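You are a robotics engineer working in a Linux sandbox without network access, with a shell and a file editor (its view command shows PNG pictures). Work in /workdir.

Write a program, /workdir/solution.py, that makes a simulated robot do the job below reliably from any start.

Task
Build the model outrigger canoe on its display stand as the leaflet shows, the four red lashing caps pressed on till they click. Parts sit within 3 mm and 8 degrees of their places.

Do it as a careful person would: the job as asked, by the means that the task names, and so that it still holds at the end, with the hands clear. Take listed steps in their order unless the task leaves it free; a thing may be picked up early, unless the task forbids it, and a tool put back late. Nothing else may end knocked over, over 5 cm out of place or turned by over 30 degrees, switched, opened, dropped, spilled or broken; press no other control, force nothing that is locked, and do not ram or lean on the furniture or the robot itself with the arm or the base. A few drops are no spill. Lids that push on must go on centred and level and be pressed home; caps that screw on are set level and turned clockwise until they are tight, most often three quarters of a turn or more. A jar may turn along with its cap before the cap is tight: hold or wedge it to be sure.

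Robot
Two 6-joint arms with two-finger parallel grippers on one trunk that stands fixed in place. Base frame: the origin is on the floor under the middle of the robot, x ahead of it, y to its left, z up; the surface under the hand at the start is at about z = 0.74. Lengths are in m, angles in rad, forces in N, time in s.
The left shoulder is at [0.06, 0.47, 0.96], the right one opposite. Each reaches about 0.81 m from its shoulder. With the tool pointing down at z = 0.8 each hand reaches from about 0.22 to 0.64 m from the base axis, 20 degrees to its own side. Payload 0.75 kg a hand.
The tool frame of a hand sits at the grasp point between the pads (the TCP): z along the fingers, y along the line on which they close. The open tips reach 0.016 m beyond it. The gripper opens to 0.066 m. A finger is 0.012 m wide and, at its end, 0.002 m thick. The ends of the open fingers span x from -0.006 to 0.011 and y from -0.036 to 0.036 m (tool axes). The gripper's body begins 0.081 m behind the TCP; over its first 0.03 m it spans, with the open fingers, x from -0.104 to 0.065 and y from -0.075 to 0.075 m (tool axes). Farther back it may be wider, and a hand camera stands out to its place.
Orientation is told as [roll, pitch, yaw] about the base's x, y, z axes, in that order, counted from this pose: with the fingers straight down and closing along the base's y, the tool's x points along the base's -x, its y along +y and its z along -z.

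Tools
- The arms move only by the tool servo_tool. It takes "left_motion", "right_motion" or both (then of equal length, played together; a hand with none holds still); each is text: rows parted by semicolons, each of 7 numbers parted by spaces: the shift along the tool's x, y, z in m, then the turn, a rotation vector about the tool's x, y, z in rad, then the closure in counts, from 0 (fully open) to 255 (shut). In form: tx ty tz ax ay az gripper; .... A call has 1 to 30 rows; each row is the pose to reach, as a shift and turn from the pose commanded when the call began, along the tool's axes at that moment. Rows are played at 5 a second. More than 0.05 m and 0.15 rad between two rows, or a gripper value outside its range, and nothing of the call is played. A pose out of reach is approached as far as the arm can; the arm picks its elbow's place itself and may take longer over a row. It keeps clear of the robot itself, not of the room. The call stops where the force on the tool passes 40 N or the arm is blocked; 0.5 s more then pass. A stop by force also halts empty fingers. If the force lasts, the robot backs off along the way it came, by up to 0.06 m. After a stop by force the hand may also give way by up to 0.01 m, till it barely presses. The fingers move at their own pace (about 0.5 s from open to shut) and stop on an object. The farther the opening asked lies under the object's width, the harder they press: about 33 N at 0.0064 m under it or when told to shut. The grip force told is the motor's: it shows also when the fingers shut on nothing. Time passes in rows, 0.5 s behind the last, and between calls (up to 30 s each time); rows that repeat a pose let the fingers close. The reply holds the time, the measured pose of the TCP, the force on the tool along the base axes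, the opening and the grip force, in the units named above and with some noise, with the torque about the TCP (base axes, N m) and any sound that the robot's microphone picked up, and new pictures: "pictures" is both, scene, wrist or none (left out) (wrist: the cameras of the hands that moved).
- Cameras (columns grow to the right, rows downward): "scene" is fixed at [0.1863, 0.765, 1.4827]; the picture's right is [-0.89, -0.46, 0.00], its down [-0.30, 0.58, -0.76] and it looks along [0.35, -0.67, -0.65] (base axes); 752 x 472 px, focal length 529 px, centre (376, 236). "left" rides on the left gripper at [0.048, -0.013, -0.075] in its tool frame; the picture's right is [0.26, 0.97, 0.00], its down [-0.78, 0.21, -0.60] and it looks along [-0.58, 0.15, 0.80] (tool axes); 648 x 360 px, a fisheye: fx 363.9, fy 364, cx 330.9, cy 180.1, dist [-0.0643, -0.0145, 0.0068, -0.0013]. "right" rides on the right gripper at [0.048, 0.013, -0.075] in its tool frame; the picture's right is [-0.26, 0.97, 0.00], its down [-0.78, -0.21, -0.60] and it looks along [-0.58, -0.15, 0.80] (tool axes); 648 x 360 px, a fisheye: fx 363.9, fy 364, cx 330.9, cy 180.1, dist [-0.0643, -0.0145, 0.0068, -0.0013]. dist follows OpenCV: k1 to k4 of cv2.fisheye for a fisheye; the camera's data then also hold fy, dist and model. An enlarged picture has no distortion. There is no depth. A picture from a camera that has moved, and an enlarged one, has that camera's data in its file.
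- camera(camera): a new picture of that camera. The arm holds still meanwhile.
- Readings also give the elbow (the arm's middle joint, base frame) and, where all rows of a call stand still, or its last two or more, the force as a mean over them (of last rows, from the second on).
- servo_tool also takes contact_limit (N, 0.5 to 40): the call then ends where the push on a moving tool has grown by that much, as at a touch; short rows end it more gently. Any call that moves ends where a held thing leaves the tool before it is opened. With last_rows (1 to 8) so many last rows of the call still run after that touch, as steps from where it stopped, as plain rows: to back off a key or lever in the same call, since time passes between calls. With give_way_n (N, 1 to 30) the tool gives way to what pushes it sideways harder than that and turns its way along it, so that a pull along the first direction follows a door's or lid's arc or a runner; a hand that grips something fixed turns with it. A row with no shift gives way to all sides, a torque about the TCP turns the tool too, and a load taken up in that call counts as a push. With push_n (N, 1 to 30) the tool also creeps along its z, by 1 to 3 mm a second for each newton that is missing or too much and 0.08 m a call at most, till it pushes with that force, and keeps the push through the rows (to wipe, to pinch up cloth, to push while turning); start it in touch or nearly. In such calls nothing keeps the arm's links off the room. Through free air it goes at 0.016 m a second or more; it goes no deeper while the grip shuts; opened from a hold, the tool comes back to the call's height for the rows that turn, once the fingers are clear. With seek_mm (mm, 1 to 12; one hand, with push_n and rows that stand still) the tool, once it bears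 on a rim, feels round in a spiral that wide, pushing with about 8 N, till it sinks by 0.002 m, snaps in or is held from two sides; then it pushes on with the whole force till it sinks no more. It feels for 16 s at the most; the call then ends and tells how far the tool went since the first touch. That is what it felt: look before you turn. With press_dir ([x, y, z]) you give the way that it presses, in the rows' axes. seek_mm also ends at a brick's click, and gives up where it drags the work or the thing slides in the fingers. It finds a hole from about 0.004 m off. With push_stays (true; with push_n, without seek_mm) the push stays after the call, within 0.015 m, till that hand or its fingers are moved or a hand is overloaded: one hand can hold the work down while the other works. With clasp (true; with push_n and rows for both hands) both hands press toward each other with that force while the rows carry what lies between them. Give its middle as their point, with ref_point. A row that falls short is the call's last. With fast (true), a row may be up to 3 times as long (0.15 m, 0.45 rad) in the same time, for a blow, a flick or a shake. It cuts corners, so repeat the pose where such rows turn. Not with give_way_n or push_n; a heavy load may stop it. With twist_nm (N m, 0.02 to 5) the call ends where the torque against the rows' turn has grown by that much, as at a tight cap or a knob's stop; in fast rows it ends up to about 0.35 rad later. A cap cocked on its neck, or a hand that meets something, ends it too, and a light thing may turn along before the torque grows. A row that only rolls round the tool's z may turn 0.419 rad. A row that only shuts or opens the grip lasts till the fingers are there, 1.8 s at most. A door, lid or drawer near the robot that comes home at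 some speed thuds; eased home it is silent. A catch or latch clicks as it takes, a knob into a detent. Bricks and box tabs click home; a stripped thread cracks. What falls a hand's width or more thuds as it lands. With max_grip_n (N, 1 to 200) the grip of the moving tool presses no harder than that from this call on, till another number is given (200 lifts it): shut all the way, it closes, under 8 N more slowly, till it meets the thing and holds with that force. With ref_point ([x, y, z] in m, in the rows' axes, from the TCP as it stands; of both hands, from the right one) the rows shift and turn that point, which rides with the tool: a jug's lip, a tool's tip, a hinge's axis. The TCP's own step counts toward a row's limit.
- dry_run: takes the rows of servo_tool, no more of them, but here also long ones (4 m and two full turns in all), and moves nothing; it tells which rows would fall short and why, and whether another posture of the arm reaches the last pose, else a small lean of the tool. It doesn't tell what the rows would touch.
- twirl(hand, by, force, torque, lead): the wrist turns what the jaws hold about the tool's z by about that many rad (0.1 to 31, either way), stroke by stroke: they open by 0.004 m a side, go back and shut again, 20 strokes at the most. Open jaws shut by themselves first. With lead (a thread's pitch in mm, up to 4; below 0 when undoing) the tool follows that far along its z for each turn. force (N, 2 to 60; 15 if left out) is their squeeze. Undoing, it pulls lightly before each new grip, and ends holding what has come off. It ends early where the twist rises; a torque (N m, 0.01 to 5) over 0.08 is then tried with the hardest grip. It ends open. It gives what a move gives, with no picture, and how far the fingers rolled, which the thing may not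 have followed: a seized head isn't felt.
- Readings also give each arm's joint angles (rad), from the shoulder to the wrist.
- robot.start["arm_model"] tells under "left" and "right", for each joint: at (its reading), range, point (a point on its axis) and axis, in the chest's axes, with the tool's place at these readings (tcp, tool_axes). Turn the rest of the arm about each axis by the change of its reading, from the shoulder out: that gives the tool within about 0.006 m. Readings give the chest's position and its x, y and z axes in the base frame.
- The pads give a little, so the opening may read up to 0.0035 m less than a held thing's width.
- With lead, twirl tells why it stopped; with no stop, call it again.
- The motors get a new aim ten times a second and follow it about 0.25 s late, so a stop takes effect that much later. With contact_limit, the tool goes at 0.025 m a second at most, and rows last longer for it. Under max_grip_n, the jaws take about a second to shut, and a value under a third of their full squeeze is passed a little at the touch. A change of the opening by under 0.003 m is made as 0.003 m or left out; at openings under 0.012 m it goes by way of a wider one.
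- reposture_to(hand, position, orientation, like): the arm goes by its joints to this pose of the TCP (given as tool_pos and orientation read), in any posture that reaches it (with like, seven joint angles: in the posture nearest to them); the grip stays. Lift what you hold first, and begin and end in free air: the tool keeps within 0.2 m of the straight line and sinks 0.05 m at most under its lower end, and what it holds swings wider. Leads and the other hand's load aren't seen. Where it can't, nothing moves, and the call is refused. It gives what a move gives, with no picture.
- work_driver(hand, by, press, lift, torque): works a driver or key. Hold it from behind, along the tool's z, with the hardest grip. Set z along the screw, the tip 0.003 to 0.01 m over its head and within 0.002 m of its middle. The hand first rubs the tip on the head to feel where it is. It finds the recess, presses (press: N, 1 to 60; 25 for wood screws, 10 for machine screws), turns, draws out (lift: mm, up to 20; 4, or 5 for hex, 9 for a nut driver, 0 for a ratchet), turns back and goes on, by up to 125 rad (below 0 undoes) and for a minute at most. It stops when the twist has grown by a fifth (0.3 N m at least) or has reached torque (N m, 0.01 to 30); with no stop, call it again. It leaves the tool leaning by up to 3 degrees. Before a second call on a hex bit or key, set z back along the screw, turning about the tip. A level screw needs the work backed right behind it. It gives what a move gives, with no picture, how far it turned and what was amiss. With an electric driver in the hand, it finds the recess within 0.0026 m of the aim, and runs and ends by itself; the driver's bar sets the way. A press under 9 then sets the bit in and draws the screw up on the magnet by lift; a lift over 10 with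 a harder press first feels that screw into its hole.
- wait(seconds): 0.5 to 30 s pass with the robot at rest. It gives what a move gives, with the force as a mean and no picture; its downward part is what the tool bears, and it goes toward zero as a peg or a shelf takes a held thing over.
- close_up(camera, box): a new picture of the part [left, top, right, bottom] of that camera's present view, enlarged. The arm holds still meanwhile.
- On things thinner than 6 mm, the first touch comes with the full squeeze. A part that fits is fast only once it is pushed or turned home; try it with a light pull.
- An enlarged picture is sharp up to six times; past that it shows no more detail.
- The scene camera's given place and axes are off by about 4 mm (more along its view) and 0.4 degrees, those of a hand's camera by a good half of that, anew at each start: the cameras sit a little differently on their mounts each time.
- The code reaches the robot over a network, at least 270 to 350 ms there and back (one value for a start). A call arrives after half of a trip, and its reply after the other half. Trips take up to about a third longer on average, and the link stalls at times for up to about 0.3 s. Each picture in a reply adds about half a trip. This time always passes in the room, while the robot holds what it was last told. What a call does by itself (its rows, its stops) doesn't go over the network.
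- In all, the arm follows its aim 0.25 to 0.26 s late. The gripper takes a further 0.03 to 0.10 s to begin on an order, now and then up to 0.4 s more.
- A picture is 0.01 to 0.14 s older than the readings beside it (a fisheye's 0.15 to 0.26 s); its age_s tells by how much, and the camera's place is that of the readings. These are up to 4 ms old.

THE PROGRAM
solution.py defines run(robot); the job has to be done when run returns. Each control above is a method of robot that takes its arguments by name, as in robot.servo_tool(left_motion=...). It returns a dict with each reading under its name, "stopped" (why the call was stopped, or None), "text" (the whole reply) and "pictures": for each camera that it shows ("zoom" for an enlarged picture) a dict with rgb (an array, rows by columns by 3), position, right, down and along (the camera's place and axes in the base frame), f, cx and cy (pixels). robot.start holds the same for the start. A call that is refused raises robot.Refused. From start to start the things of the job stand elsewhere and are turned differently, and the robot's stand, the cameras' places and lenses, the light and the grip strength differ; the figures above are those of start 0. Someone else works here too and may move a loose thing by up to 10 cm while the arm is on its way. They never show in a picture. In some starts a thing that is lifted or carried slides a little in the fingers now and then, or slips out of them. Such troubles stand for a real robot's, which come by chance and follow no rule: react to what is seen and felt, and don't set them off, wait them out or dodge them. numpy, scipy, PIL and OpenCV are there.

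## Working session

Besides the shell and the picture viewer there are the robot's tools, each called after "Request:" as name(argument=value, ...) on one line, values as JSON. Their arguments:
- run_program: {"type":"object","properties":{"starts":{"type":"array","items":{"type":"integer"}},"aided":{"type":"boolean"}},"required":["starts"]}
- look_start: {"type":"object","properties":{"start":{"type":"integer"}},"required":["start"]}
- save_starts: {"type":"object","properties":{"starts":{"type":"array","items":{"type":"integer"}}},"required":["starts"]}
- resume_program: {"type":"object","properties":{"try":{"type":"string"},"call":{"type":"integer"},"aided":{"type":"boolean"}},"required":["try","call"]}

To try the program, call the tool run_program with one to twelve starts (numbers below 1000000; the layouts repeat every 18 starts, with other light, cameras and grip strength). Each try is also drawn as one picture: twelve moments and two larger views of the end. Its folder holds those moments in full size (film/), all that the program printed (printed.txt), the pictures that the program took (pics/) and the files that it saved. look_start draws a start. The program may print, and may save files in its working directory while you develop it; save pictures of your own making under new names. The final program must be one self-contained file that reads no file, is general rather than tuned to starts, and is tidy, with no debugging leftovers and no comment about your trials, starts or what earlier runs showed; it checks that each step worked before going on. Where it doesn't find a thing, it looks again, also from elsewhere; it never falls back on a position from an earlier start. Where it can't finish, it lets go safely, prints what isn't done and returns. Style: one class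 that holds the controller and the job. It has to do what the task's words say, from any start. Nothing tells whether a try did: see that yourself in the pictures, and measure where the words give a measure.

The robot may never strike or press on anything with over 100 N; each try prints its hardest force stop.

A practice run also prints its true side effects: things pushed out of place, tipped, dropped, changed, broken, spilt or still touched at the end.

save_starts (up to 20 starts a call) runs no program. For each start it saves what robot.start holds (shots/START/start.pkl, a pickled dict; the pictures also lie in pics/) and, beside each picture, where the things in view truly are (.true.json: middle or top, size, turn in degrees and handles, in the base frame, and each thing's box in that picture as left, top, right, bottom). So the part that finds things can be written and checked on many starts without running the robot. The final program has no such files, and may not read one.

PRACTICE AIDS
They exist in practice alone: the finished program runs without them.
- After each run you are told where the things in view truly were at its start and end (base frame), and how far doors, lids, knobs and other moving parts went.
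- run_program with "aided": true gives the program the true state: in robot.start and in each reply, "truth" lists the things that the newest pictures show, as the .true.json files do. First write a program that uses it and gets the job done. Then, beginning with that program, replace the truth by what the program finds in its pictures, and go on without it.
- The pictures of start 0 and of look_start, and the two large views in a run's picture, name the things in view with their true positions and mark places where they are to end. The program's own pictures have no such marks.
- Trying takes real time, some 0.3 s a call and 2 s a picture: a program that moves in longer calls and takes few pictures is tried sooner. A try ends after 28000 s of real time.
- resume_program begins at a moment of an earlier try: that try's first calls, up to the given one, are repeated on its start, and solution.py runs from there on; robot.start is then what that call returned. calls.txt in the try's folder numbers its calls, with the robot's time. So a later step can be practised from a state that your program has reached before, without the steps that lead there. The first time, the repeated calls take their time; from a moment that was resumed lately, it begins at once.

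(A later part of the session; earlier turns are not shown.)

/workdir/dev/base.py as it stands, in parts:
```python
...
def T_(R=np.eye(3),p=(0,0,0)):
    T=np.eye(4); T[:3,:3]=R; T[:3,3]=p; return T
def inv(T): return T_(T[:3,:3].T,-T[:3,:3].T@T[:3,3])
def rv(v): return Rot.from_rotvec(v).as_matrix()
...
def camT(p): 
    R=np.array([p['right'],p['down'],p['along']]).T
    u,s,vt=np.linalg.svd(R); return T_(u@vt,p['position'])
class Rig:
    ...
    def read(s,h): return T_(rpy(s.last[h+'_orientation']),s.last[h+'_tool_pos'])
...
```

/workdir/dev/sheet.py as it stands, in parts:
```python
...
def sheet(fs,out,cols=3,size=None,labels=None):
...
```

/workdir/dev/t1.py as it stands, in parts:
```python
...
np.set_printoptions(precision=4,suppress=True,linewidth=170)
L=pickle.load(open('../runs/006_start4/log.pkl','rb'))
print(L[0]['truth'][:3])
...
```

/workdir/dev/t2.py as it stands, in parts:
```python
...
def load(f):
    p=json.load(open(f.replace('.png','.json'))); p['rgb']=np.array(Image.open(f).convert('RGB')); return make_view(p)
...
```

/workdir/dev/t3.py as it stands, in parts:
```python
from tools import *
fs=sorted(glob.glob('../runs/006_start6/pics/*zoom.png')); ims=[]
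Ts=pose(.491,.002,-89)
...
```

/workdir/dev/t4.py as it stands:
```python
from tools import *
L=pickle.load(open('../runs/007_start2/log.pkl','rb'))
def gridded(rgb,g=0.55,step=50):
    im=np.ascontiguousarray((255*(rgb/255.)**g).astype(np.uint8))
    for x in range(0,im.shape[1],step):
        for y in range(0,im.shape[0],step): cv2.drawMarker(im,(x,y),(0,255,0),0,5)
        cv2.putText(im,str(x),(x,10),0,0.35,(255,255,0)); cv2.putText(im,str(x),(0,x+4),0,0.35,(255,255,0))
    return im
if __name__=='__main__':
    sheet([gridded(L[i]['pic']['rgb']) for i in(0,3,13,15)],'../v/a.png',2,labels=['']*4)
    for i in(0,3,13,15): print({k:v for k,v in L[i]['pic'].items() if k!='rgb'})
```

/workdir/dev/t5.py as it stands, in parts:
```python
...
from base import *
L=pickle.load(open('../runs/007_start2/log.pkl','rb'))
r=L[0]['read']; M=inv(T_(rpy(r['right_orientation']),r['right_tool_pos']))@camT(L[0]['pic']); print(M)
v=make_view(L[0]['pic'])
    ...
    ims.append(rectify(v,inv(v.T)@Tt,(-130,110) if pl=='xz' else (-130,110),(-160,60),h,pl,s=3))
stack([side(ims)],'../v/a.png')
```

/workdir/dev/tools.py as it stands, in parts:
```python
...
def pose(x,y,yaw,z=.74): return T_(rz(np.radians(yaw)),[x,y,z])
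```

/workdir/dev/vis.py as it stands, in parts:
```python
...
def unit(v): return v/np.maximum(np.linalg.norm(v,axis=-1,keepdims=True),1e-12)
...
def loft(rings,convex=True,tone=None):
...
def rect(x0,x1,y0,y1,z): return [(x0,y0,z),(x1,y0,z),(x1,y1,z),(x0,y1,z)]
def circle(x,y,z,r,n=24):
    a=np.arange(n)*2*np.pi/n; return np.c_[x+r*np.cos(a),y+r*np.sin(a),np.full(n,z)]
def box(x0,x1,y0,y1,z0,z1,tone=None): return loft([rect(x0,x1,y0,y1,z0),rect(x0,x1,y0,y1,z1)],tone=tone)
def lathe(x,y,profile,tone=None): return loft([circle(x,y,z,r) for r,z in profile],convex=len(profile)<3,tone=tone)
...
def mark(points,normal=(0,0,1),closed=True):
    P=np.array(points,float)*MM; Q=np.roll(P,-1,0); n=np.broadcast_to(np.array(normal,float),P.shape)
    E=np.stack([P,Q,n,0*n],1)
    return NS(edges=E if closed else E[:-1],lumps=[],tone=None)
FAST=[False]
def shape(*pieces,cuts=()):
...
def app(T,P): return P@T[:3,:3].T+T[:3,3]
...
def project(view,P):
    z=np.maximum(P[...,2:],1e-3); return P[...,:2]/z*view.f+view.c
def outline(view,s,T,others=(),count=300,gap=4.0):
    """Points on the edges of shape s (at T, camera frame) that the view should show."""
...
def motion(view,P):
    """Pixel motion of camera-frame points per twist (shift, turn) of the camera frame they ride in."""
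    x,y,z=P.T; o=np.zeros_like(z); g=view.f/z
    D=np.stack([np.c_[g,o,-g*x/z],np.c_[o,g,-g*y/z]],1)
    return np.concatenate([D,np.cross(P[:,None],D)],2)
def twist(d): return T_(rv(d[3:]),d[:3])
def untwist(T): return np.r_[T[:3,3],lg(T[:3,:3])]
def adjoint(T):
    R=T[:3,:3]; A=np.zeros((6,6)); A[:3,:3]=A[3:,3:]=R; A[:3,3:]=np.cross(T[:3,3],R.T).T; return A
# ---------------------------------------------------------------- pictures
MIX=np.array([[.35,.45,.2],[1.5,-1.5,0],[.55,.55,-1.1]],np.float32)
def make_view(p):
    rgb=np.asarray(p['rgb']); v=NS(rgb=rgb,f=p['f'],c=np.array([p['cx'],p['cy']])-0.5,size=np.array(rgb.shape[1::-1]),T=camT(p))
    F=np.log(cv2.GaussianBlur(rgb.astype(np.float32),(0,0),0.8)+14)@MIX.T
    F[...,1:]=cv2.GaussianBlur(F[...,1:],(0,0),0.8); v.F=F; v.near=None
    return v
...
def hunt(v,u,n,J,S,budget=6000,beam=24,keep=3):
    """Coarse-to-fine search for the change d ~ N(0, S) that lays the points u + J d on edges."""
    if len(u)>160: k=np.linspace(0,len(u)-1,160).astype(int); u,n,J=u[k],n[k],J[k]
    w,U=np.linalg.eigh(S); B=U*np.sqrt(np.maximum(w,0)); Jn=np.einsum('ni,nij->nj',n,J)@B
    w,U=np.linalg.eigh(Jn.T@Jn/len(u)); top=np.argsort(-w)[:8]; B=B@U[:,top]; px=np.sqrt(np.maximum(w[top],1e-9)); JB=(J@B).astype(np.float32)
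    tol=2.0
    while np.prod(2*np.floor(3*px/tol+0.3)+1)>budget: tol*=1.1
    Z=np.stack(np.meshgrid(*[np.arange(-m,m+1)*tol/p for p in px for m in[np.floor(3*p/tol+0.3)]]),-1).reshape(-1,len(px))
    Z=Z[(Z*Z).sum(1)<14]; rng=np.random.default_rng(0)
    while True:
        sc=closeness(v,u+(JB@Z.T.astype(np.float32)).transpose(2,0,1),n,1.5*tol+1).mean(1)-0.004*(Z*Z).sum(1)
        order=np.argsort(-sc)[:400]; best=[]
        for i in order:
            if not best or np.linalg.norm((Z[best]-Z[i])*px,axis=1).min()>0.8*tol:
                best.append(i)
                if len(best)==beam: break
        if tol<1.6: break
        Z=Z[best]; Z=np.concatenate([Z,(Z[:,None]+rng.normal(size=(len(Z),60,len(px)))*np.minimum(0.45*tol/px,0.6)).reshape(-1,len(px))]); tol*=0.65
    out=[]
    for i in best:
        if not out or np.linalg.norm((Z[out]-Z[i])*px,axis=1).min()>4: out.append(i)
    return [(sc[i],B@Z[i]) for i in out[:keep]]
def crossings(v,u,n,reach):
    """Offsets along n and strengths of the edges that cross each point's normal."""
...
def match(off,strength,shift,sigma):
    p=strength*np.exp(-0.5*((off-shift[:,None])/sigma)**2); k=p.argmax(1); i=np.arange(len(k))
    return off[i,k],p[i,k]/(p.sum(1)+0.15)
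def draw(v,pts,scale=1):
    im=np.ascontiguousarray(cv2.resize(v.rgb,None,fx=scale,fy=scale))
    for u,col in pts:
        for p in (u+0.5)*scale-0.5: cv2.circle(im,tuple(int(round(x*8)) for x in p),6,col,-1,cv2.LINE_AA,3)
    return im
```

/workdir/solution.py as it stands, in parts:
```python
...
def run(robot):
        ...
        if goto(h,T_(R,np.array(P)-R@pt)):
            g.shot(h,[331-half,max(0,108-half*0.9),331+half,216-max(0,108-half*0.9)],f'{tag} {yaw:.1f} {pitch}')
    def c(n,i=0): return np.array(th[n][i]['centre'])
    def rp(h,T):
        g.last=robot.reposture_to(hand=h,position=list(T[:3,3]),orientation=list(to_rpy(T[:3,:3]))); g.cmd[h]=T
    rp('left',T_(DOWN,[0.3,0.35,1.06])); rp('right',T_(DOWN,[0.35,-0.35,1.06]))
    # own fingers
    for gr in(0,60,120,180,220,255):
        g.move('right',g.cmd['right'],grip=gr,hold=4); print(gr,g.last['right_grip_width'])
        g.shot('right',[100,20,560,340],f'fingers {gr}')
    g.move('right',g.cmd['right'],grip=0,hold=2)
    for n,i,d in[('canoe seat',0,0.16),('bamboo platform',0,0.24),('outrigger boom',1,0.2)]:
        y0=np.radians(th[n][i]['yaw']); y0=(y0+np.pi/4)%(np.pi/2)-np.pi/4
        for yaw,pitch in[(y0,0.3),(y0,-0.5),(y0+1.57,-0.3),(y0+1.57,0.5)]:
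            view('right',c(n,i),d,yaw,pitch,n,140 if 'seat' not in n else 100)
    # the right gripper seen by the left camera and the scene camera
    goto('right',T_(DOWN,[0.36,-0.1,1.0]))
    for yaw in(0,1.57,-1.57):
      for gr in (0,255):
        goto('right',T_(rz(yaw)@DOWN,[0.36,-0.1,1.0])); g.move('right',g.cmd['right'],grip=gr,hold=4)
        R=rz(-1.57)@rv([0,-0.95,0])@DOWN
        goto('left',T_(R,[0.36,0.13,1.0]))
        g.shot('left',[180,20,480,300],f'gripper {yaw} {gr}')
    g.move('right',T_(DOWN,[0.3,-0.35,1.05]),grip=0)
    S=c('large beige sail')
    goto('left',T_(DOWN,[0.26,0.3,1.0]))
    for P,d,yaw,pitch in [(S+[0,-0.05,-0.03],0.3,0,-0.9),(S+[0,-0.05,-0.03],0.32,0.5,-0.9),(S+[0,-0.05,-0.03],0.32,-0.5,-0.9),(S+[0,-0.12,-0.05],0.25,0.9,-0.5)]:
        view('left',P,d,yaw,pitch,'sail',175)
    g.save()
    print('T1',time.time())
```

View /workdir/v/a.png

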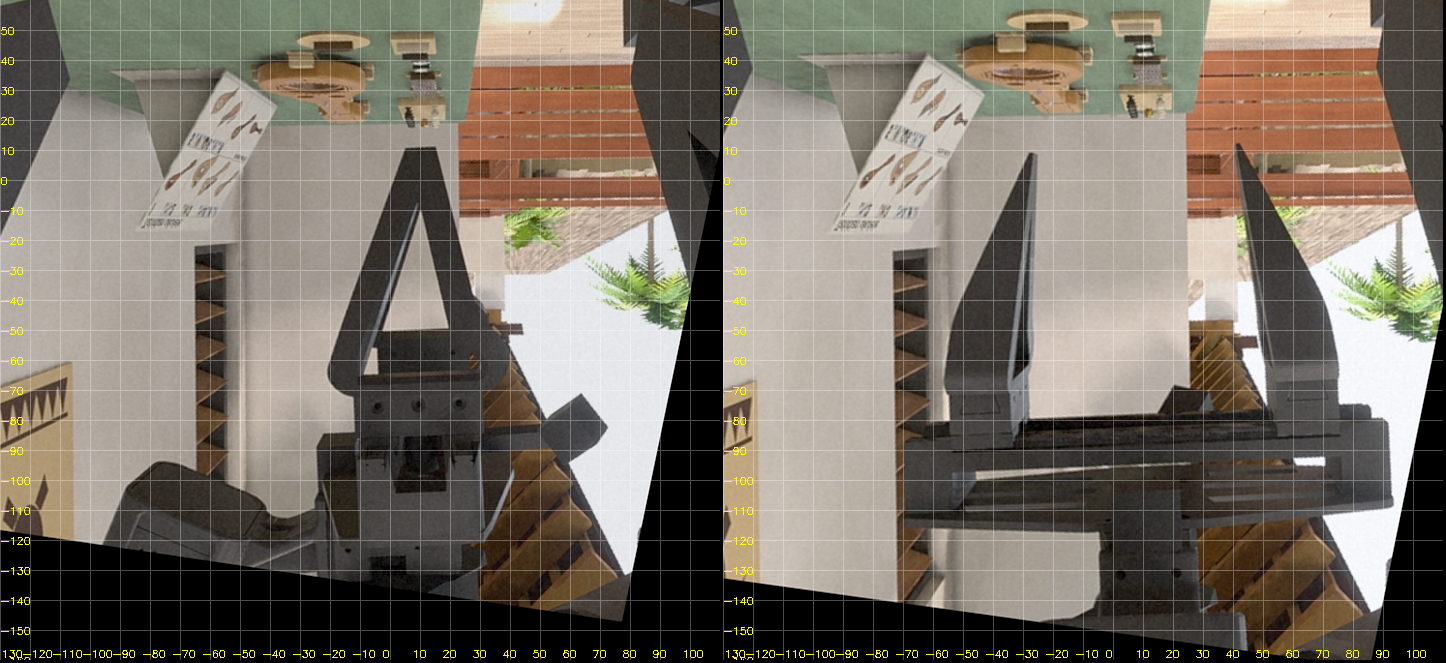

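```bash
cd /workdir/dev; cat > models.py <<'EOF'
from vis import *
import json,os
P=dict(
 st_h=12,st_hx=60,st_hy=55,st_fx=50,st_fy=-61,st_sx=128,st_sy=-5,st_sr=9,st_sh=28,st_hole=4,st_t=4,
 st_hw=29,st_hi=21,st_ht=24.5,st_hb=22,st_hz=36,st_fw=17,st_fi=10,st_ft=12.5,st_fb=22,st_fz=36,
 hu_z=40,hu_px=85,hu_m1=-130,hu_m2=130,hu_mw=4.5,hu_mw2=4.5,hu_e1=-180,hu_e2=180,hu_ex=7,hu_ey=4,hu_cx=66,hu_cy=13,hu_n=45,hu_nw=7.5,hu_nz=34,hu_pr=3,
 hu_w0=23.5,hu_w1=23,hu_w2=21.5,hu_w3=18,hu_w4=13,hu_w5=6,
 fl_z=18,fl_pz=40,fl_pr=6,fl_px=85,fl_w=7,fl_qr=3,
 bo_h=10,bo_hy=60,bo_hr=3.6,bo_pr=2.7,bo_w=7.5,bo_l=75,
 se_z=11,se_y=11.5,se_w=7,se_l=26,se_bw=7,se_h=23,
 pl_h=10,pl_hx=85,pl_hr=3.4,pl_p1=-35,pl_p2=35,pl_pr=2.7,pl_l=98,pl_w=23,
 ca_r=7.5,ca_h=13,
 fi_a0=-4,fi_b0=6,fi_t0=1.5,fi_a1=-23,fi_b1=25,fi_i1=4.5,fi_t1=22,fi_i0=0)
if os.path.exists('/workdir/dev/params.json'): P.update(json.load(open('/workdir/dev/params.json')))
def stand(g):
    parts=[box(-150,150,-87.5,87.5,0,g.st_h)]
    for s in(-1,1):
        for x,y,w,i,t,b,z in((g.st_hx,g.st_hy,g.st_hw,g.st_hi,g.st_ht,g.st_hb,g.st_hz),(g.st_fx,g.st_fy,g.st_fw,g.st_fi,g.st_ft,g.st_fb,g.st_fz)):
            x0,x1=s*x-g.st_t,s*x+g.st_t
            parts.append(box(x0,x1,y-w,y+w,g.st_h,b))
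            for k in(-1,1): parts.append(loft([rect(x0,x1,y+k*i,y+k*w,b),rect(x0,x1,y+k*t,y+k*w,z)]))
        parts+=[lathe(s*g.st_sx,g.st_sy,[(g.st_sr,g.st_h),(g.st_sr,g.st_sh)]),mark(circle(s*g.st_sx,g.st_sy,g.st_sh,g.st_hole))]
    return shape(*parts)
def peg(x,y,r,z0,z1): return lathe(x,y,[(r,z0),(r,z1-1.5),(r-1,z1)])
def boom(g):
    return shape(box(-g.bo_w,g.bo_w,-g.bo_l,g.bo_l,0,g.bo_h),peg(0,0,g.bo_pr,g.bo_h,19),*[mark(circle(0,s*g.bo_hy,g.bo_h,g.bo_hr)) for s in(-1,1)])
def seat(g): return shape(box(-g.se_w,g.se_w,-g.se_l,g.se_l,g.se_z,g.se_h),box(-g.se_bw,g.se_bw,-g.se_y,g.se_y,0,g.se_z))
def platform(g):
    return shape(box(-g.pl_l,g.pl_l,-g.pl_w,g.pl_w,0,g.pl_h),*[peg(x,0,g.pl_pr,g.pl_h,19) for x in(g.pl_p1,g.pl_p2)],*[mark(circle(s*g.pl_hx,0,g.pl_h,g.pl_hr)) for s in(-1,1)])
def cap(g): return shape(lathe(0,0,[(g.ca_r,0),(g.ca_r,g.ca_h)]))
def finger(g,s):
    return shape(loft([rect(g.fi_a0,g.fi_b0,s*g.fi_i0,s*g.fi_t0,16),rect(g.fi_a1,g.fi_b1,s*g.fi_i1,s*g.fi_t1,-40),rect(-31,33,s*6,s*29,-62)],convex=False),cuts=[(-99,99,-99,99,-99,-22)])
def finger_p(g): return finger(g,1)
def finger_m(g): return finger(g,-1)
EOF
cat > bundle.py <<'EOF'
from tools import *
import models,vis,base
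from base import rpy,ik,fk
NAMES={'canoe display stand':'stand','canoe hull':'hull','outrigger float':'float_','outrigger boom':'boom','canoe seat':'seat','bamboo platform':'platform','tiki figure':'tiki','little drum':'drum','carved prow':'prow','tall stern post':'stern','paddle':'paddle','large beige sail':'sail1'}
MOUNT={'left':T_(np.array([[.2555,-.7751,-.5779],[.9668,.2042,.1536],[-.001,-.598,.8015]]),[.0473,-.0126,-.0759]),'right':T_(np.array([[-.2551,-.776,-.5769],[.9669,-.2054,-.1514],[-.001,-.5964,.8027]]),[.0466,.0126,-.0752])}
for M in MOUNT.values(): u,_,vt=np.linalg.svd(M[:3,:3]); M[:3,:3]=u@vt
def truth(s):
    d={}
    for c in('scene','left','right'):
        for t in json.load(open(f'/workdir/shots/{s%18}/pics/000_{c}.true.json'))['things']: d[(t['name'],tuple(t['centre']))]=t
    return list(d.values())
def bodies(s):
    out=[]
    for t in truth(s):
        n=NAMES.get(t['name'])
        if n and hasattr(models,n) and t['tilt']==0 and t['foot_top_z'][0]<0.741: out.append(NS(name=n,T=pose(*t['centre'][:2],t['yaw'])))
    return out
def dataset():
    pics=[]
    for f in sorted(glob.glob('../runs/006_start6/pics/*zoom.png')): pics.append(NS(run=6,hand='right',v=load(f),w=0.066,tag=f[-12:-9]))
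    for run,f in((4,'006_start4'),(2,'007_start2'),(7,'007_start7')):
        for i,l in enumerate(pickle.load(open(f'../runs/{f}/log.pkl','rb'))):
            pics.append(NS(run=run,hand=l['cam'],v=make_view(l['pic']),w=l['read'][l['cam']+'_grip_width'],tag=f"{i} {l['tag']}"))
    for p in pics: p.Tc=p.v.T.copy(); p.ok=False
    return pics
class B:
    def __init__(s):
        s.pics=dataset(); s.bod={r:bodies(r) for r in(6,4,2,7)}; s.mount={(r,h):MOUNT[h].copy() for r in s.bod for h in MOUNT}; s.P=dict(models.P); s.rebuild()
        try:
            st=pickle.load(open('bundle.pkl','rb')); s.mount=st['mount']
            for p,(Tc,ok) in zip(s.pics,st['cams']): p.Tc=Tc; p.ok=ok
            for r in s.bod:
                old=st['bod'][r]
                s.bod[r]=old+[b for b in s.bod[r] if b.name not in {o.name for o in old}]
        except FileNotFoundError: pass
    def save(s):
        pickle.dump(dict(mount=s.mount,cams=[(p.Tc,p.ok) for p in s.pics],bod=s.bod),open('bundle.pkl','wb')); json.dump({k:round(float(x),2) for k,x in s.P.items()},open('params.json','w'))
    def rebuild(s):
        s.names={b.name for r in s.bod.values() for b in r}|{'finger_p','finger_m'}; g=NS(**s.P); s.sh={n:getattr(models,n)(g) for n in s.names}
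    def scene(s,p,fingers=True):
        I=inv(p.Tc); out=[(b.name,s.sh[b.name],I@b.T,b) for b in s.bod[p.run]]
        out=[o for o in out if np.arccos(unit(app(o[2],o[1].centre))[2])<0.9+o[1].radius/np.linalg.norm(app(o[2],o[1].centre))]
        Mi=inv(s.mount[p.run,p.hand])
        return out+[(n,s.sh[n],Mi@T_(p=[0,k*p.w/2,0]),None) for n,k in(('finger_p',1),('finger_m',-1))]
    def pts(s,p,count=300):
        sc=s.scene(p)
        return [(n,T,b,outline(p.v,sh,T,[(x[1],x[2],0.001 if x[3] is None and b is not None else -0.0002) for x in sc if x[2] is not T],count)) for n,sh,T,b in sc]
    def coarse(s,p,S,fingers=False):
        for k in(1,0.1):
            o=[x[3] for x in s.pts(p) if (x[2] is None)==fingers and len(x[3].u)]
            if not o or sum(len(x.u) for x in o)<40: return 0
            u,n,P=(np.concatenate([getattr(x,a) for x in o]) for a in'unP')
            r=hunt(p.v,u,n,motion(p.v,P),S*k,budget=12000)
            if fingers: s.mount[p.run,p.hand]=s.mount[p.run,p.hand]@inv(twist(r[0][1]))
            else: p.Tc=p.Tc@inv(twist(r[0][1]))
        return r[0][0]
    def step(s,free,reach,sig,its=3):
        keys=[k for k in s.P if any(k.startswith(f) for f in free)]
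        vis.FAST[0]=True; base_={n:getattr(models,n)(NS(**s.P)).edges for n in s.names}; dE={n:{} for n in s.names}
        for j,k in enumerate(keys):
            g=NS(**{**s.P,k:s.P[k]+0.05})
            for n in s.names:
                d=(getattr(models,n)(g).edges-base_[n])[:,:2]/0.05
                if np.abs(d).max()>1e-9: dE[n][j]=d
        vis.FAST[0]=False
        N=len(keys); pri=[1/4.**2]*N; col={}
        for r in s.bod:
            for b in s.bod[r]: col[id(b)]=N; N+=6; pri+=list(1/np.array(getattr(b,'sd',[.002,.002,1e-5,1e-4,1e-4,.02]))**2)
        for k in s.mount: col[k]=N; N+=6; pri+=list(1/np.r_[[.002,.002,.004],[.004]*3]**2)
        for p in s.pics: col[id(p)]=N; N+=6; pri+=list(1/np.r_[[.005]*3,[.03]*3]**2)
        r0=np.zeros(N)
        for k in s.mount: r0[col[k]:col[k]+6]=-untwist(inv(s.mount[k])@MOUNT[k[1]])*-1
        blocks=[]
        for p in s.pics:
            for n,T,b,o in s.pts(p):
                if len(o.u)<5 or (b is not None and not p.ok): continue
                Jc=np.einsum('ni,nij->nj',o.n,motion(p.v,o.P)); cols=[]; Js=[]
                if b is None: c=col[p.run,p.hand]; cols+=range(c,c+6); Js.append(Jc)
                else:
                    c=col[id(p)]; cols+=range(c,c+6); Js.append(Jc); c=col[id(b)]; cols+=range(c,c+6)
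                    Js.append(Jc@adjoint(inv(p.Tc)@T_(p=b.T[:3,3])))
                for j,d in dE[n].items():
                    dx=d[o.e,0]*(1-o.t[:,None])+d[o.e,1]*o.t[:,None]; cols.append(j); Js.append(((dx@T[:3,:3].T)*Jc[:,:3]).sum(1)[:,None])
                blocks.append((np.array(cols),np.hstack(Js),*crossings(p.v,o.u,o.n,reach),p,n))
        d=np.zeros(N); pri=np.array(pri)
        for it in range(its):
            H=np.diag(pri); g=-pri*r0*-1*0+pri*0
            for k in s.mount: g[col[k]:col[k]+6]=-pri[col[k]:col[k]+6]*r0[col[k]:col[k]+6]
            s.q={}
            for c,J,off,st,p,n in blocks:
                r,w=match(off,st,J@d[c],sig); s.q.setdefault(n,[]).append(w.mean()); w=w/8; H[np.ix_(c,c)]+=(J.T*w)@J; g[c]+=(J.T*w)@r
            d=np.linalg.solve(H,g)
        sd=np.sqrt(np.diag(np.linalg.inv(H)))
        for j,k in enumerate(keys): s.P[k]+=d[j]
        s.sd={k:sd[j] for j,k in enumerate(keys)}
        for r in s.bod:
            for b in s.bod[r]: x=d[col[id(b)]:][:6]; b.T=T_(rv(x[3:])@b.T[:3,:3],b.T[:3,3]+x[:3])
        for k in s.mount: s.mount[k]=s.mount[k]@inv(twist(d[col[k]:][:6]))
        for p in s.pics: p.Tc=p.Tc@inv(twist(d[col[id(p)]:][:6]))
        s.rebuild()
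    def report(s): print(' '.join(f'{k}={s.P[k]:.2f}'+(f'~{s.sd[k]:.1f}' if s.sd[k]>0.15 else '') for k in s.sd)); print({n:round(float(np.mean(x)),2) for n,x in s.q.items()})
    def show(s,idx,out='../v/a.png',cols=3,size=520):
        sheet([draw(s.pics[i].v,[(x[3].u,(255,255,0) if x[2] else (0,255,0)) for x in s.pts(s.pics[i],500)]) for i in idx],out,cols,size,[f'{i}: {s.pics[i].run} {s.pics[i].tag}' for i in idx])
EOF
cat > t6.py <<'EOF'
from bundle import *
b=B()
print([(i,p.run,p.hand[0],p.tag[:18]) for i,p in enumerate(b.pics)])
for k in b.mount:
    ps=[p for p in b.pics if (p.run,p.hand)==k and p.v.f<700]
    if ps: print(k,b.coarse(ps[0],np.diag(np.r_[.002,.002,.004,[.004]*3]**2),True))
for i,p in enumerate(b.pics):
    if p.run==6 and i<7 or 'stand' in p.tag:
        if i>0 and p.run==b.pics[i-1].run: q=b.pics[i-1]; p.Tc=p.v.T@inv(q.v.T)@q.Tc
        sc=b.coarse(p,np.diag(np.r_[[.006]*3,[.05]*3]**2)); p.ok=sc>0.3; print(i,round(sc,2),untwist(inv(p.v.T)@p.Tc))
for reach,sig in((14,7),(10,4),(8,3),(6,2),(5,1.5),(4,1.2)): b.step(['st_','fi_'],reach,sig)
b.report()
for k in b.mount: print(k,untwist(inv(MOUNT[k[1]])@b.mount[k]))
b.save(); b.show([0,2,3,4,5,6])
EOF
time python3 t6.py
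```

```text
[(0, 6, 'r', '005'), (1, 6, 'r', '007'), (2, 6, 'r', '010'), (3, 6, 'r', '012'), (4, 6, 'r', '015'), (5, 6, 'r', '018'), (6, 6, 'r', '020'), (7, 6, 'r', '023'), (8, 6, 'r', '025'), (9, 6, 'r', '028'), (10, 6, 'r', '030'), (11, 6, 'r', '033'), (12, 6, 'r', '035'), (13, 6, 'r', '038'), (14, 6, 'r', '040'), (15, 6, 'r', '043'), (16, 6, 'r', '046'), (17, 6, 'r', '048'), (18, 6, 'r', '051'), (19, 6, 'r', '053'), (20, 6, 'r', '056'), (21, 6, 'r', '059'), (22, 6, 'r', '062'), (23, 6, 'r', '064'), (24, 6, 'r', '067'), (25, 6, 'r', '069'), (26, 4, 'r', '0 stand 0.8 -0.3'), (27, 4, 'r', '1 stand 0.3 -0.2'), (28, 4, 'r', '2 stand 1.57 -0.5'), (29, 4, 'r', '3 stand 1.57 -0.5'), (30, 4, 'r', '4 hull 0 0.5'), (31, 4, 'r', '5 hull 0 -0.6'), (32, 4, 'r', '6 hull 0 -0.6'), (33, 4, 'r', '7 hull 0 -0.6'), (34, 4, 'r', '8 hull 0 -0.6'), (35, 4, 'r', '9 hull 1.57 -0.5'), (36, 4, 'r', '10 hull 1.57 -0.1'), (37, 4, 'r', '11 float 0 -0.2'), (38, 4, 'r', '12 float 0 -0.2'), (39, 4, 'l', '13 tiki figure 0 0'), (40, 4, 'l', '14 tiki figure 0 -'), (41, 4, 'l', '15 tiki figure -1.'), (42, 4, 'l', '16 little drum 0 0'), (43, 4, 'l', '17 little drum 0 -'), (44, 4, 'l', '18 little drum -1.'), (45, 4, 'l', '19 paddle 0 0.5'), (46, 4, 'l', '20 paddle 0 -0.5'), (47, 4, 'l', '21 paddle -1.0 -0.'), (48, 4, 'l', '22 tall stern post'), (49, 4, 'l', '23 tall stern post'), (50, 4, 'l', '24 tall stern post'), (51, 4, 'l', '25 carved prow 0 -'), (52, 4, 'l', '26 carved prow -1.'), (53, 2, 'r', '0 fingers 0'), (54, 2, 'r', '1 fingers 60'), (55, 2, 'r', '2 fingers 120'), (56, 2, 'r', '3 fingers 180'), (57, 2, 'r', '4 fingers 220'), (58, 2, 'r', '5 fingers 255'), (59, 2, 'r', '6 canoe seat 0.6 -'), (60, 2, 'r', '7 bamboo platform '), (61, 2, 'r', '8 bamboo platform '), (62, 2, 'r', '9 bamboo platform '),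 (63, 2, 'r', '10 bamboo platform'), (64, 2, 'r', '11 outrigger boom '), (65, 2, 'r', '12 outrigger boom '), (66, 2, 'l', '13 gripper 0 0'), (67, 2, 'l', '14 gripper 0 255'), (68, 2, 'l', '15 gripper 1.57 0'), (69, 2, 'l', '16 gripper 1.57 25'), (70, 2, 'l', '17 gripper -1.57 0'), (71, 2, 'l', '18 gripper -1.57 2'), (72, 2, 'l', '19 sail 0.0 -0.9'), (73, 2, 'l', '20 sail 0.5 -0.9'), (74, 2, 'l', '21 sail 0.9 -0.5'), (75, 7, 'r', '0 fingers 0'), (76, 7, 'r', '1 fingers 60'), (77, 7, 'r', '2 fingers 120'), (78, 7, 'r', '3 fingers 180'), (79, 7, 'r', '4 fingers 220'), (80, 7, 'r', '5 fingers 255'), (81, 7, 'r', '6 canoe seat 0.7 0'), (82, 7, 'r', '7 canoe seat 2.3 -'), (83, 7, 'r', '8 canoe seat 2.3 0'), (84, 7, 'r', '9 bamboo platform '), (85, 7, 'r', '10 bamboo platform'), (86, 7, 'r', '11 bamboo platform'), (87, 7, 'r', '12 outrigger boom '), (88, 7, 'r', '13 outrigger boom '), (89, 7, 'l', '14 gripper 0 0'), (90, 7, 'l', '15 gripper 0 255'), (91, 7, 'l', '16 gripper 1.57 0'), (92, 7, 'l', '17 gripper 1.57 25'), (93, 7, 'l', '18 gripper -1.57 0'), (94, 7, 'l', '19 gripper -1.57 2'), (95, 7, 'l', '20 sail 0.0 -0.9'), (96, 7, 'l', '21 sail 0.5 -0.9'), (97, 7, 'l', '22 sail 0.9 -0.5')]
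(6, 'right') 0.6101211905479431
(4, 'right') 0.5594004058165337
(2, 'left') 0.6384277234786713
(2, 'right') 0.5646058421639313
(7, 'left') 0.719659421909759
(7, 'right') 0.5493086036608708
0 0.67 [-0.0032  0.0033  0.0033  0.0607 -0.0853  0.0515]
1 0.62 [-0.001  -0.0002 -0.0044  0.0473 -0.0539  0.1119]
2 0.68 [-0.0104  0.0041 -0.0078  0.0659  0.0143  0.0897]
3 0.67 [-0.0095  0.0069 -0.0017  0.0823 -0.0397  0.1212]
4 0.54 [-0.0038  0.0044 -0.0097 -0.0407 -0.0225  0.1289]
5 0.63 [-0.0034  0.0027  0.0017  0.0483 -0.0704  0.086 ]
6 0.48 [-0.0009  0.0011 -0.0111 -0.0423 -0.0309  0.1231]
26 0.66 [ 0.0116 -0.0069  0.0015 -0.0649  0.0249 -0.0846]
27 0.6 [ 0.0089 -0.0138 -0.0028 -0.0944  0.047  -0.0727]
28 0.44 [ 0.0108  0.0021  0.0038  0.0524 -0.0068 -0.1114]
29 0.42 [ 0.0084 -0.0026  0.0036  0.0247 -0.0091 -0.1271]
st_h=12.27 st_hx=60.12 st_hy=55.13~0.2 st_fx=50.16 st_fy=-61.66~0.2 st_sx=128.43 st_sy=-5.27~0.2 st_sr=9.56 st_sh=29.48~0.2 st_hole=4.12 st_t=3.81 st_hw=28.53 st_hi=20.52~0.3 st_ht=23.73~0.2 st_hb=25.15~0.2 st_hz=34.17~0.2 st_fw=18.69 st_fi=10.56 st_ft=13.70 st_fb=24.67~0.2 st_fz=33.84~0.2 fi_a0=-1.20~0.8 fi_b0=8.12~0.8 fi_t0=-2.12 fi_a1=-22.48~1.0 fi_b1=19.14~0.8 fi_i1=26.80~0.6 fi_t1=-0.72~0.2 fi_i0=1.01
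{'stand': 0.72, 'finger_p': 0.24, 'finger_m': 0.23, 'boom': 0.61}
(6, 'left') [0. 0. 0. 0. 0. 0.]
(6, 'right') [-0.0007  0.0027 -0.0061  0.0018 -0.0018 -0.0005]
(4, 'left') [ 0.001  -0.0023 -0.0026  0.0015  0.0011 -0.0034]
(4, 'right') [ 0.0013  0.0009 -0.0062  0.0007  0.0015  0.0041]
(2, 'left') [ 0.0029  0.0015  0.0023  0.0022  0.0016 -0.0008]
(2, 'right') [ 0.0012  0.0013 -0.0039  0.0009  0.0043  0.0125]
(7, 'left') [ 0.001   0.0025 -0.0005 -0.0007 -0.0017 -0.0021]
(7, 'right') [-0.0038 -0.0023  0.0042 -0.0027 -0.0034  0.0051]
real	0m10.329s
user	0m10.170s
sys	0m0.:00s
```

View /workdir/v/a.png

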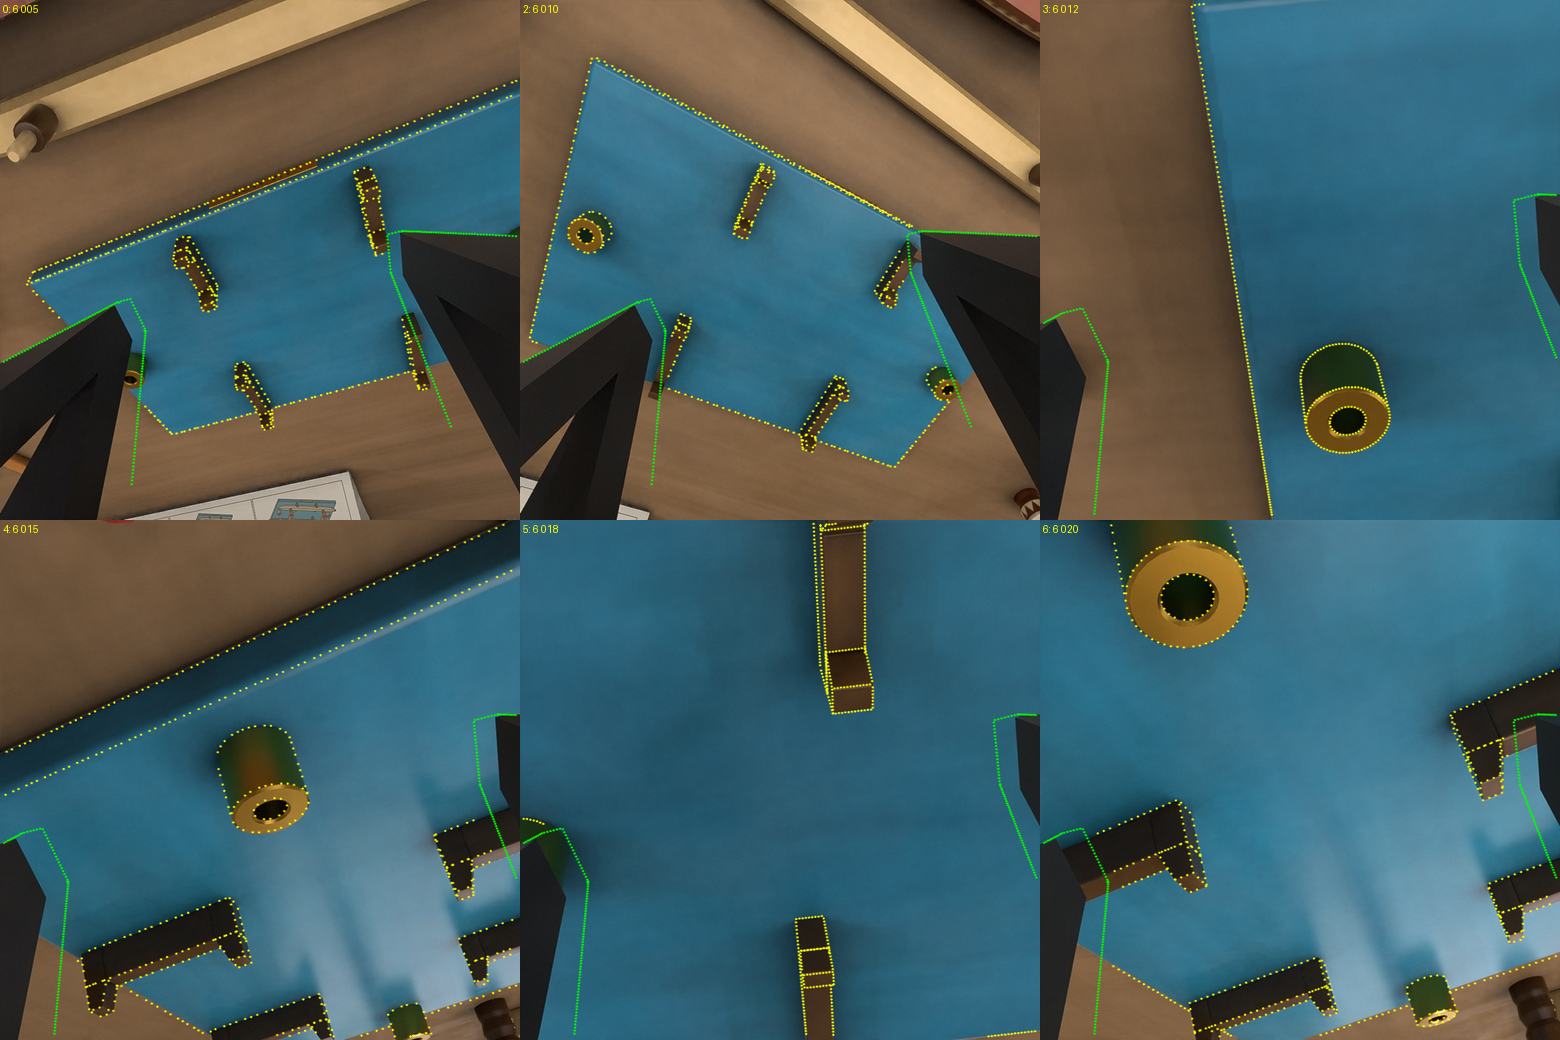

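```bash
cd /workdir/dev; python3 - <<'EOF'
import re,json
s=open('models.py').read()
s=s.replace("fi_a0=-4,fi_b0=6,fi_t0=1.5,fi_a1=-23,fi_b1=25,fi_i1=4.5,fi_t1=22,fi_i0=0)","fi_a0=-3.6,fi_b0=5.9,fi_t0=2.2,fi_a1=-22,fi_b1=24,fi_i1=6,fi_t1=22,fi_i0=1.2,fi_z=22.3)")
s=s.replace("s*g.fi_t0,16)","s*g.fi_t0,g.fi_z)").replace("-99,-22)","-99,-12)")
open('models.py','w').write(s)
p=json.load(open('params.json')); json.dump({k:v for k,v in p.items() if not k.startswith('fi_')},open('params.json','w'))
EOF
cat >> tools.py <<'EOF'
def unfish(p,f=330,size=(648,400),c=(324,200)):
    K=np.array([[p['f'],0,p['cx']-0.5],[0,p['fy'],p['cy']-0.5],[0,0,1]]); N=np.array([[f,0,c[0]-0.5],[0,f,c[1]-0.5],[0,0,1.]])
    m=cv2.fisheye.initUndistortRectifyMap(K,np.array(p['dist'],float),np.eye(3),N,size,cv2.CV_32FC1)
    return {**p,'rgb':cv2.remap(p['rgb'],*m,cv2.INTER_CUBIC,borderMode=cv2.BORDER_REPLICATE),'f':f,'cx':c[0],'cy':c[1]}
EOF
cat > t7.py <<'EOF'
from bundle import *
b=B(); keep=b.pics; bod=b.bod
for k in b.mount: b.mount[k]=MOUNT[k[1]].copy()
b.pics=[p for p in keep if (p.run,p.hand)==(2,'right') and 'fingers' in p.tag]
for reach,sig in((8,4),(8,3),(6,2),(5,1.5),(4,1.2)): b.step(['fi_'],reach,sig)
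b.report(); print(untwist(inv(MOUNT['right'])@b.mount[2,'right']))
b.pics=list(keep)
for s in range(18):
    st=pickle.load(open(f'../shots/{s}/start.pkl','rb'))
    for h in('left','right'):
        M=inv(T_(rpy(st[h+'_orientation']),st[h+'_tool_pos']))@camT(st['pictures'][h])
        if s<6: print(h,M[:3,3])
        v=make_view(unfish(st['pictures'][h],450,(648,400),(324,220))); b.pics.append(NS(run=100+s,hand=h,v=v,w=0.066,tag='start',Tc=v.T,ok=False)); b.bod[100+s]=[]; b.mount[100+s,h]=MOUNT[h].copy()
for k in b.mount:
    ps=[p for p in b.pics if (p.run,p.hand)==k and p.v.f<700]
    if ps: b.coarse(ps[0],np.diag(np.r_[.003,.003,.005,[.004]*3]**2),True)
for reach,sig in((8,3),(6,2),(5,1.5),(4,1.2),(4,1.2),(4,1.2)): b.step(['fi_'],reach,sig)
b.report()
for h in MOUNT:
    E=np.array([untwist(inv(MOUNT[h])@b.mount[100+s,h]) for s in range(18)]); print(h,E.mean(0),E.std(0))
b.show([53,56,58,98,101,110],size=420)
b.pics=keep; b.bod={k:v for k,v in b.bod.items() if k<100}; b.mount={k:v for k,v in b.mount.items() if k[0]<100}; b.save()
EOF
time python3 t7.py
```

```text
fi_a0=0.01~1.7 fi_b0=9.00~1.6 fi_t0=0.19~0.4 fi_a1=-39.13~2.6 fi_b1=21.15~1.5 fi_i1=26.31~1.1 fi_t1=26.11~1.3 fi_i0=0.03 fi_z=19.28~2.2
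{'finger_p': 0.57, 'finger_m': 0.6}
[ 0.0001 -0.0004 -0.0034  0.0017  0.0023  0.0042]
left [ 0.0472 -0.0124 -0.0758]
right [ 0.0464  0.0133 -0.0751]
left [ 0.048  -0.013  -0.0761]
right [ 0.0491  0.0125 -0.0749]
left [ 0.0473 -0.0126 -0.0759]
right [ 0.0466  0.0126 -0.0752]
left [ 0.0482 -0.0127 -0.0761]
right [ 0.049   0.0132 -0.0751]
left [ 0.0473 -0.0132 -0.0762]
right [ 0.0481  0.011  -0.0754]
left [ 0.0482 -0.0129 -0.0761]
right [ 0.0492  0.0131 -0.0756]
fi_a0=0.68~0.4 fi_b0=7.96~0.4 fi_t0=-1.05 fi_a1=-52.23~0.9 fi_b1=18.85~0.4 fi_i1=26.05~0.4 fi_t1=26.01~0.4 fi_i0=-1.05 fi_z=16.73~0.5
{'stand': 0.72, 'finger_p': 0.57, 'finger_m': 0.5, 'boom': 0.59}
left [0.0003 0.     0.001  0.0001 0.0003 0.0008] [0.0018 0.0014 0.0028 0.0016 0.0008 0.0029]
right [-0.0006 -0.0003  0.0003 -0.0008 -0.0003 -0.0002] [0.0015 0.0013 0.0023 0.0014 0.0005 0.0025]
real	0m13.758s
user	0m14.188s
sys	0m1.200s
```

View /workdir/v/a.png

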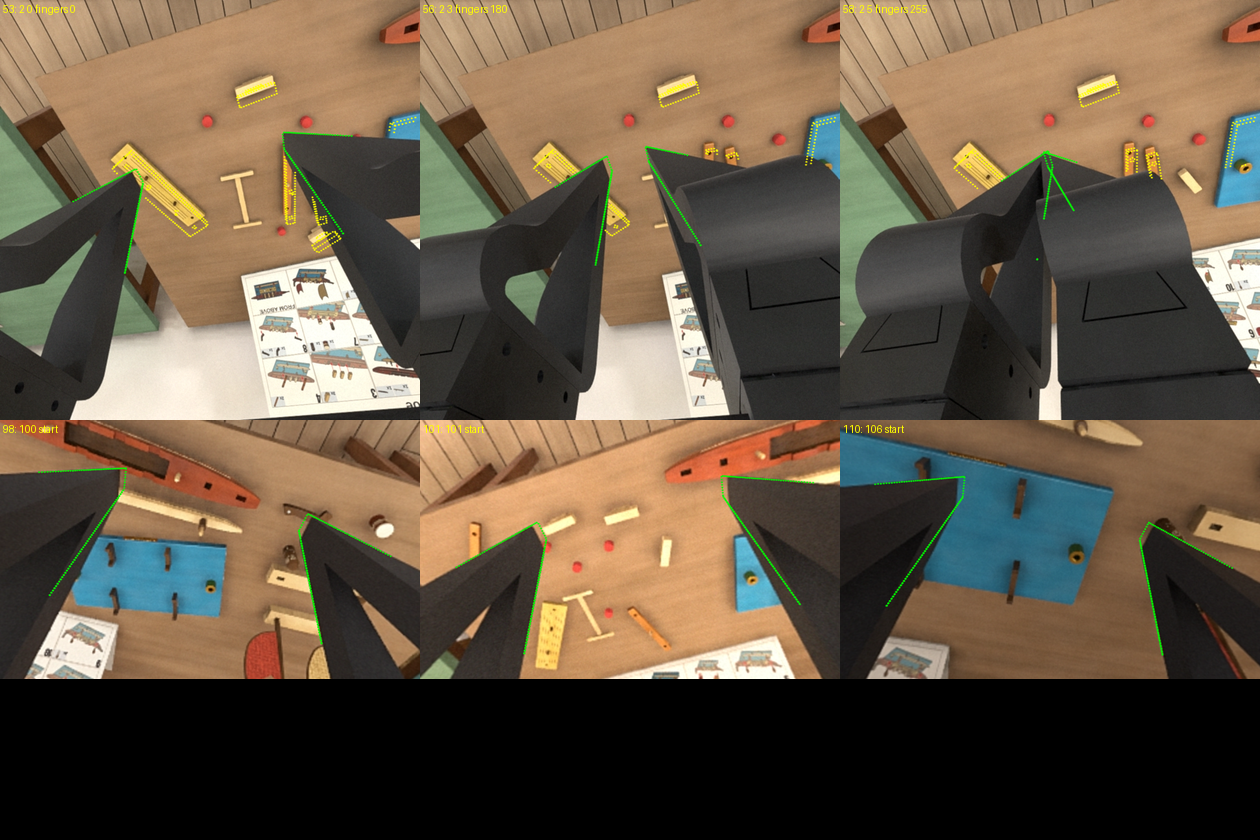

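```bash
cd /workdir/dev; cat > t8.py <<'EOF'
from bundle import *
from t4 import gridded
L=pickle.load(open('../runs/007_start7/log.pkl','rb'))
ims=[]
for i in(0,2,4,5):
    im=L[i]['pic']['rgb'][180:340,170:500]; ims.append(cv2.resize((255*(im/255.)**0.5).astype(np.uint8),None,fx=2.4,fy=2.4,interpolation=cv2.INTER_CUBIC))
sheet(ims,'../v/a.png',2)
# tip corners by subpixel silhouette: highest point of each finger in the picture
def tips(v,M,w):
    g=cv2.GaussianBlur(v.rgb.max(2).astype(np.float32),(0,0),0.6)
    out=[]
    for s in(-1,1):
        u=project(v,app(inv(M),np.array([0.006,s*(w/2+0.001),0.016]))); x0,y0=(u-22).astype(int)
        m=cv2.resize(g[y0:y0+44,x0:x0+44],None,fx=8,fy=8,interpolation=cv2.INTER_CUBIC); th=(np.percentile(m,5)+np.percentile(m,75))/2
        yy,xx=np.nonzero(m<th); d=np.array([-s*0.8,-0.6]); k=np.argmax(xx*d[0]+yy*d[1]); uu=np.array([x0+(xx[k]+.5)/8-.5,y0+(yy[k]+.5)/8-.5])
        r=M[:3,:3]@np.r_[(uu-v.c)/v.f,1]; out.append((M[:3,3]+r*(0.016-M[2,3])/r[2])*1000)
    return np.array(out)
for run in('007_start7','007_start2'):
    L=pickle.load(open(f'../runs/{run}/log.pkl','rb'))
    for l in L[:5]:
        r=l['read']; M=inv(T_(rpy(r['right_orientation']),r['right_tool_pos']))@camT(l['pic']); t=tips(make_view(l['pic']),M,r['right_grip_width']); print(r['right_grip_width'],t[:,:2].ravel(),t[1,1]-t[0,1])
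G=[]
for s in range(18):
    st=pickle.load(open(f'../shots/{s}/start.pkl','rb'))
    for h in('left','right'):
        M=inv(T_(rpy(st[h+'_orientation']),st[h+'_tool_pos']))@camT(st['pictures'][h]); t=tips(make_view(unfish(st['pictures'][h],450,(648,400),(324,220))),M,.066); G.append([*t[:,:2].ravel(),t[1,1]-t[0,1]])
G=np.array(G); print(np.median(G,0),np.percentile(G,[16,84],axis=0))
EOF
python3 t8.py
```

```text
0.066 [  7.6766 -31.0293   8.4334  37.0489] 68.07822427516938
0.05 [ 10.6973 -18.0211   8.4909  28.9011] 46.9221997568943
0.035 [ 10.4901 -10.8435   8.3447  21.1083] 31.95182124865373
0.019 [ 7.9683 -6.48    8.4239 13.0779] 19.55790316786375
0.0099 [ 8.0547 -1.9306  8.5814  8.4673] 10.397880434669272
0.066 [  8.4344 -31.5258   8.6704  30.5153] 62.04112484291698
0.0499 [  7.743  -19.1588   8.6168  23.0864] 42.24520571501251
0.035 [  8.176  -17.0705   8.6318  16.0873] 33.15771623791771
0.0189 [ 8.5792 -9.2526  8.8988  8.6973] 17.94989079622424
0.0099 [ 8.5233 -4.978   8.9228  4.521 ] 9.499055146591804
[  8.3292 -32.461    8.7927  32.6253  65.4464] [[  7.1303 -34.8028   6.2254  30.4582  61.6063]
 [ 10.3046 -30.0153  10.9896  34.4857  67.437 ]]
```

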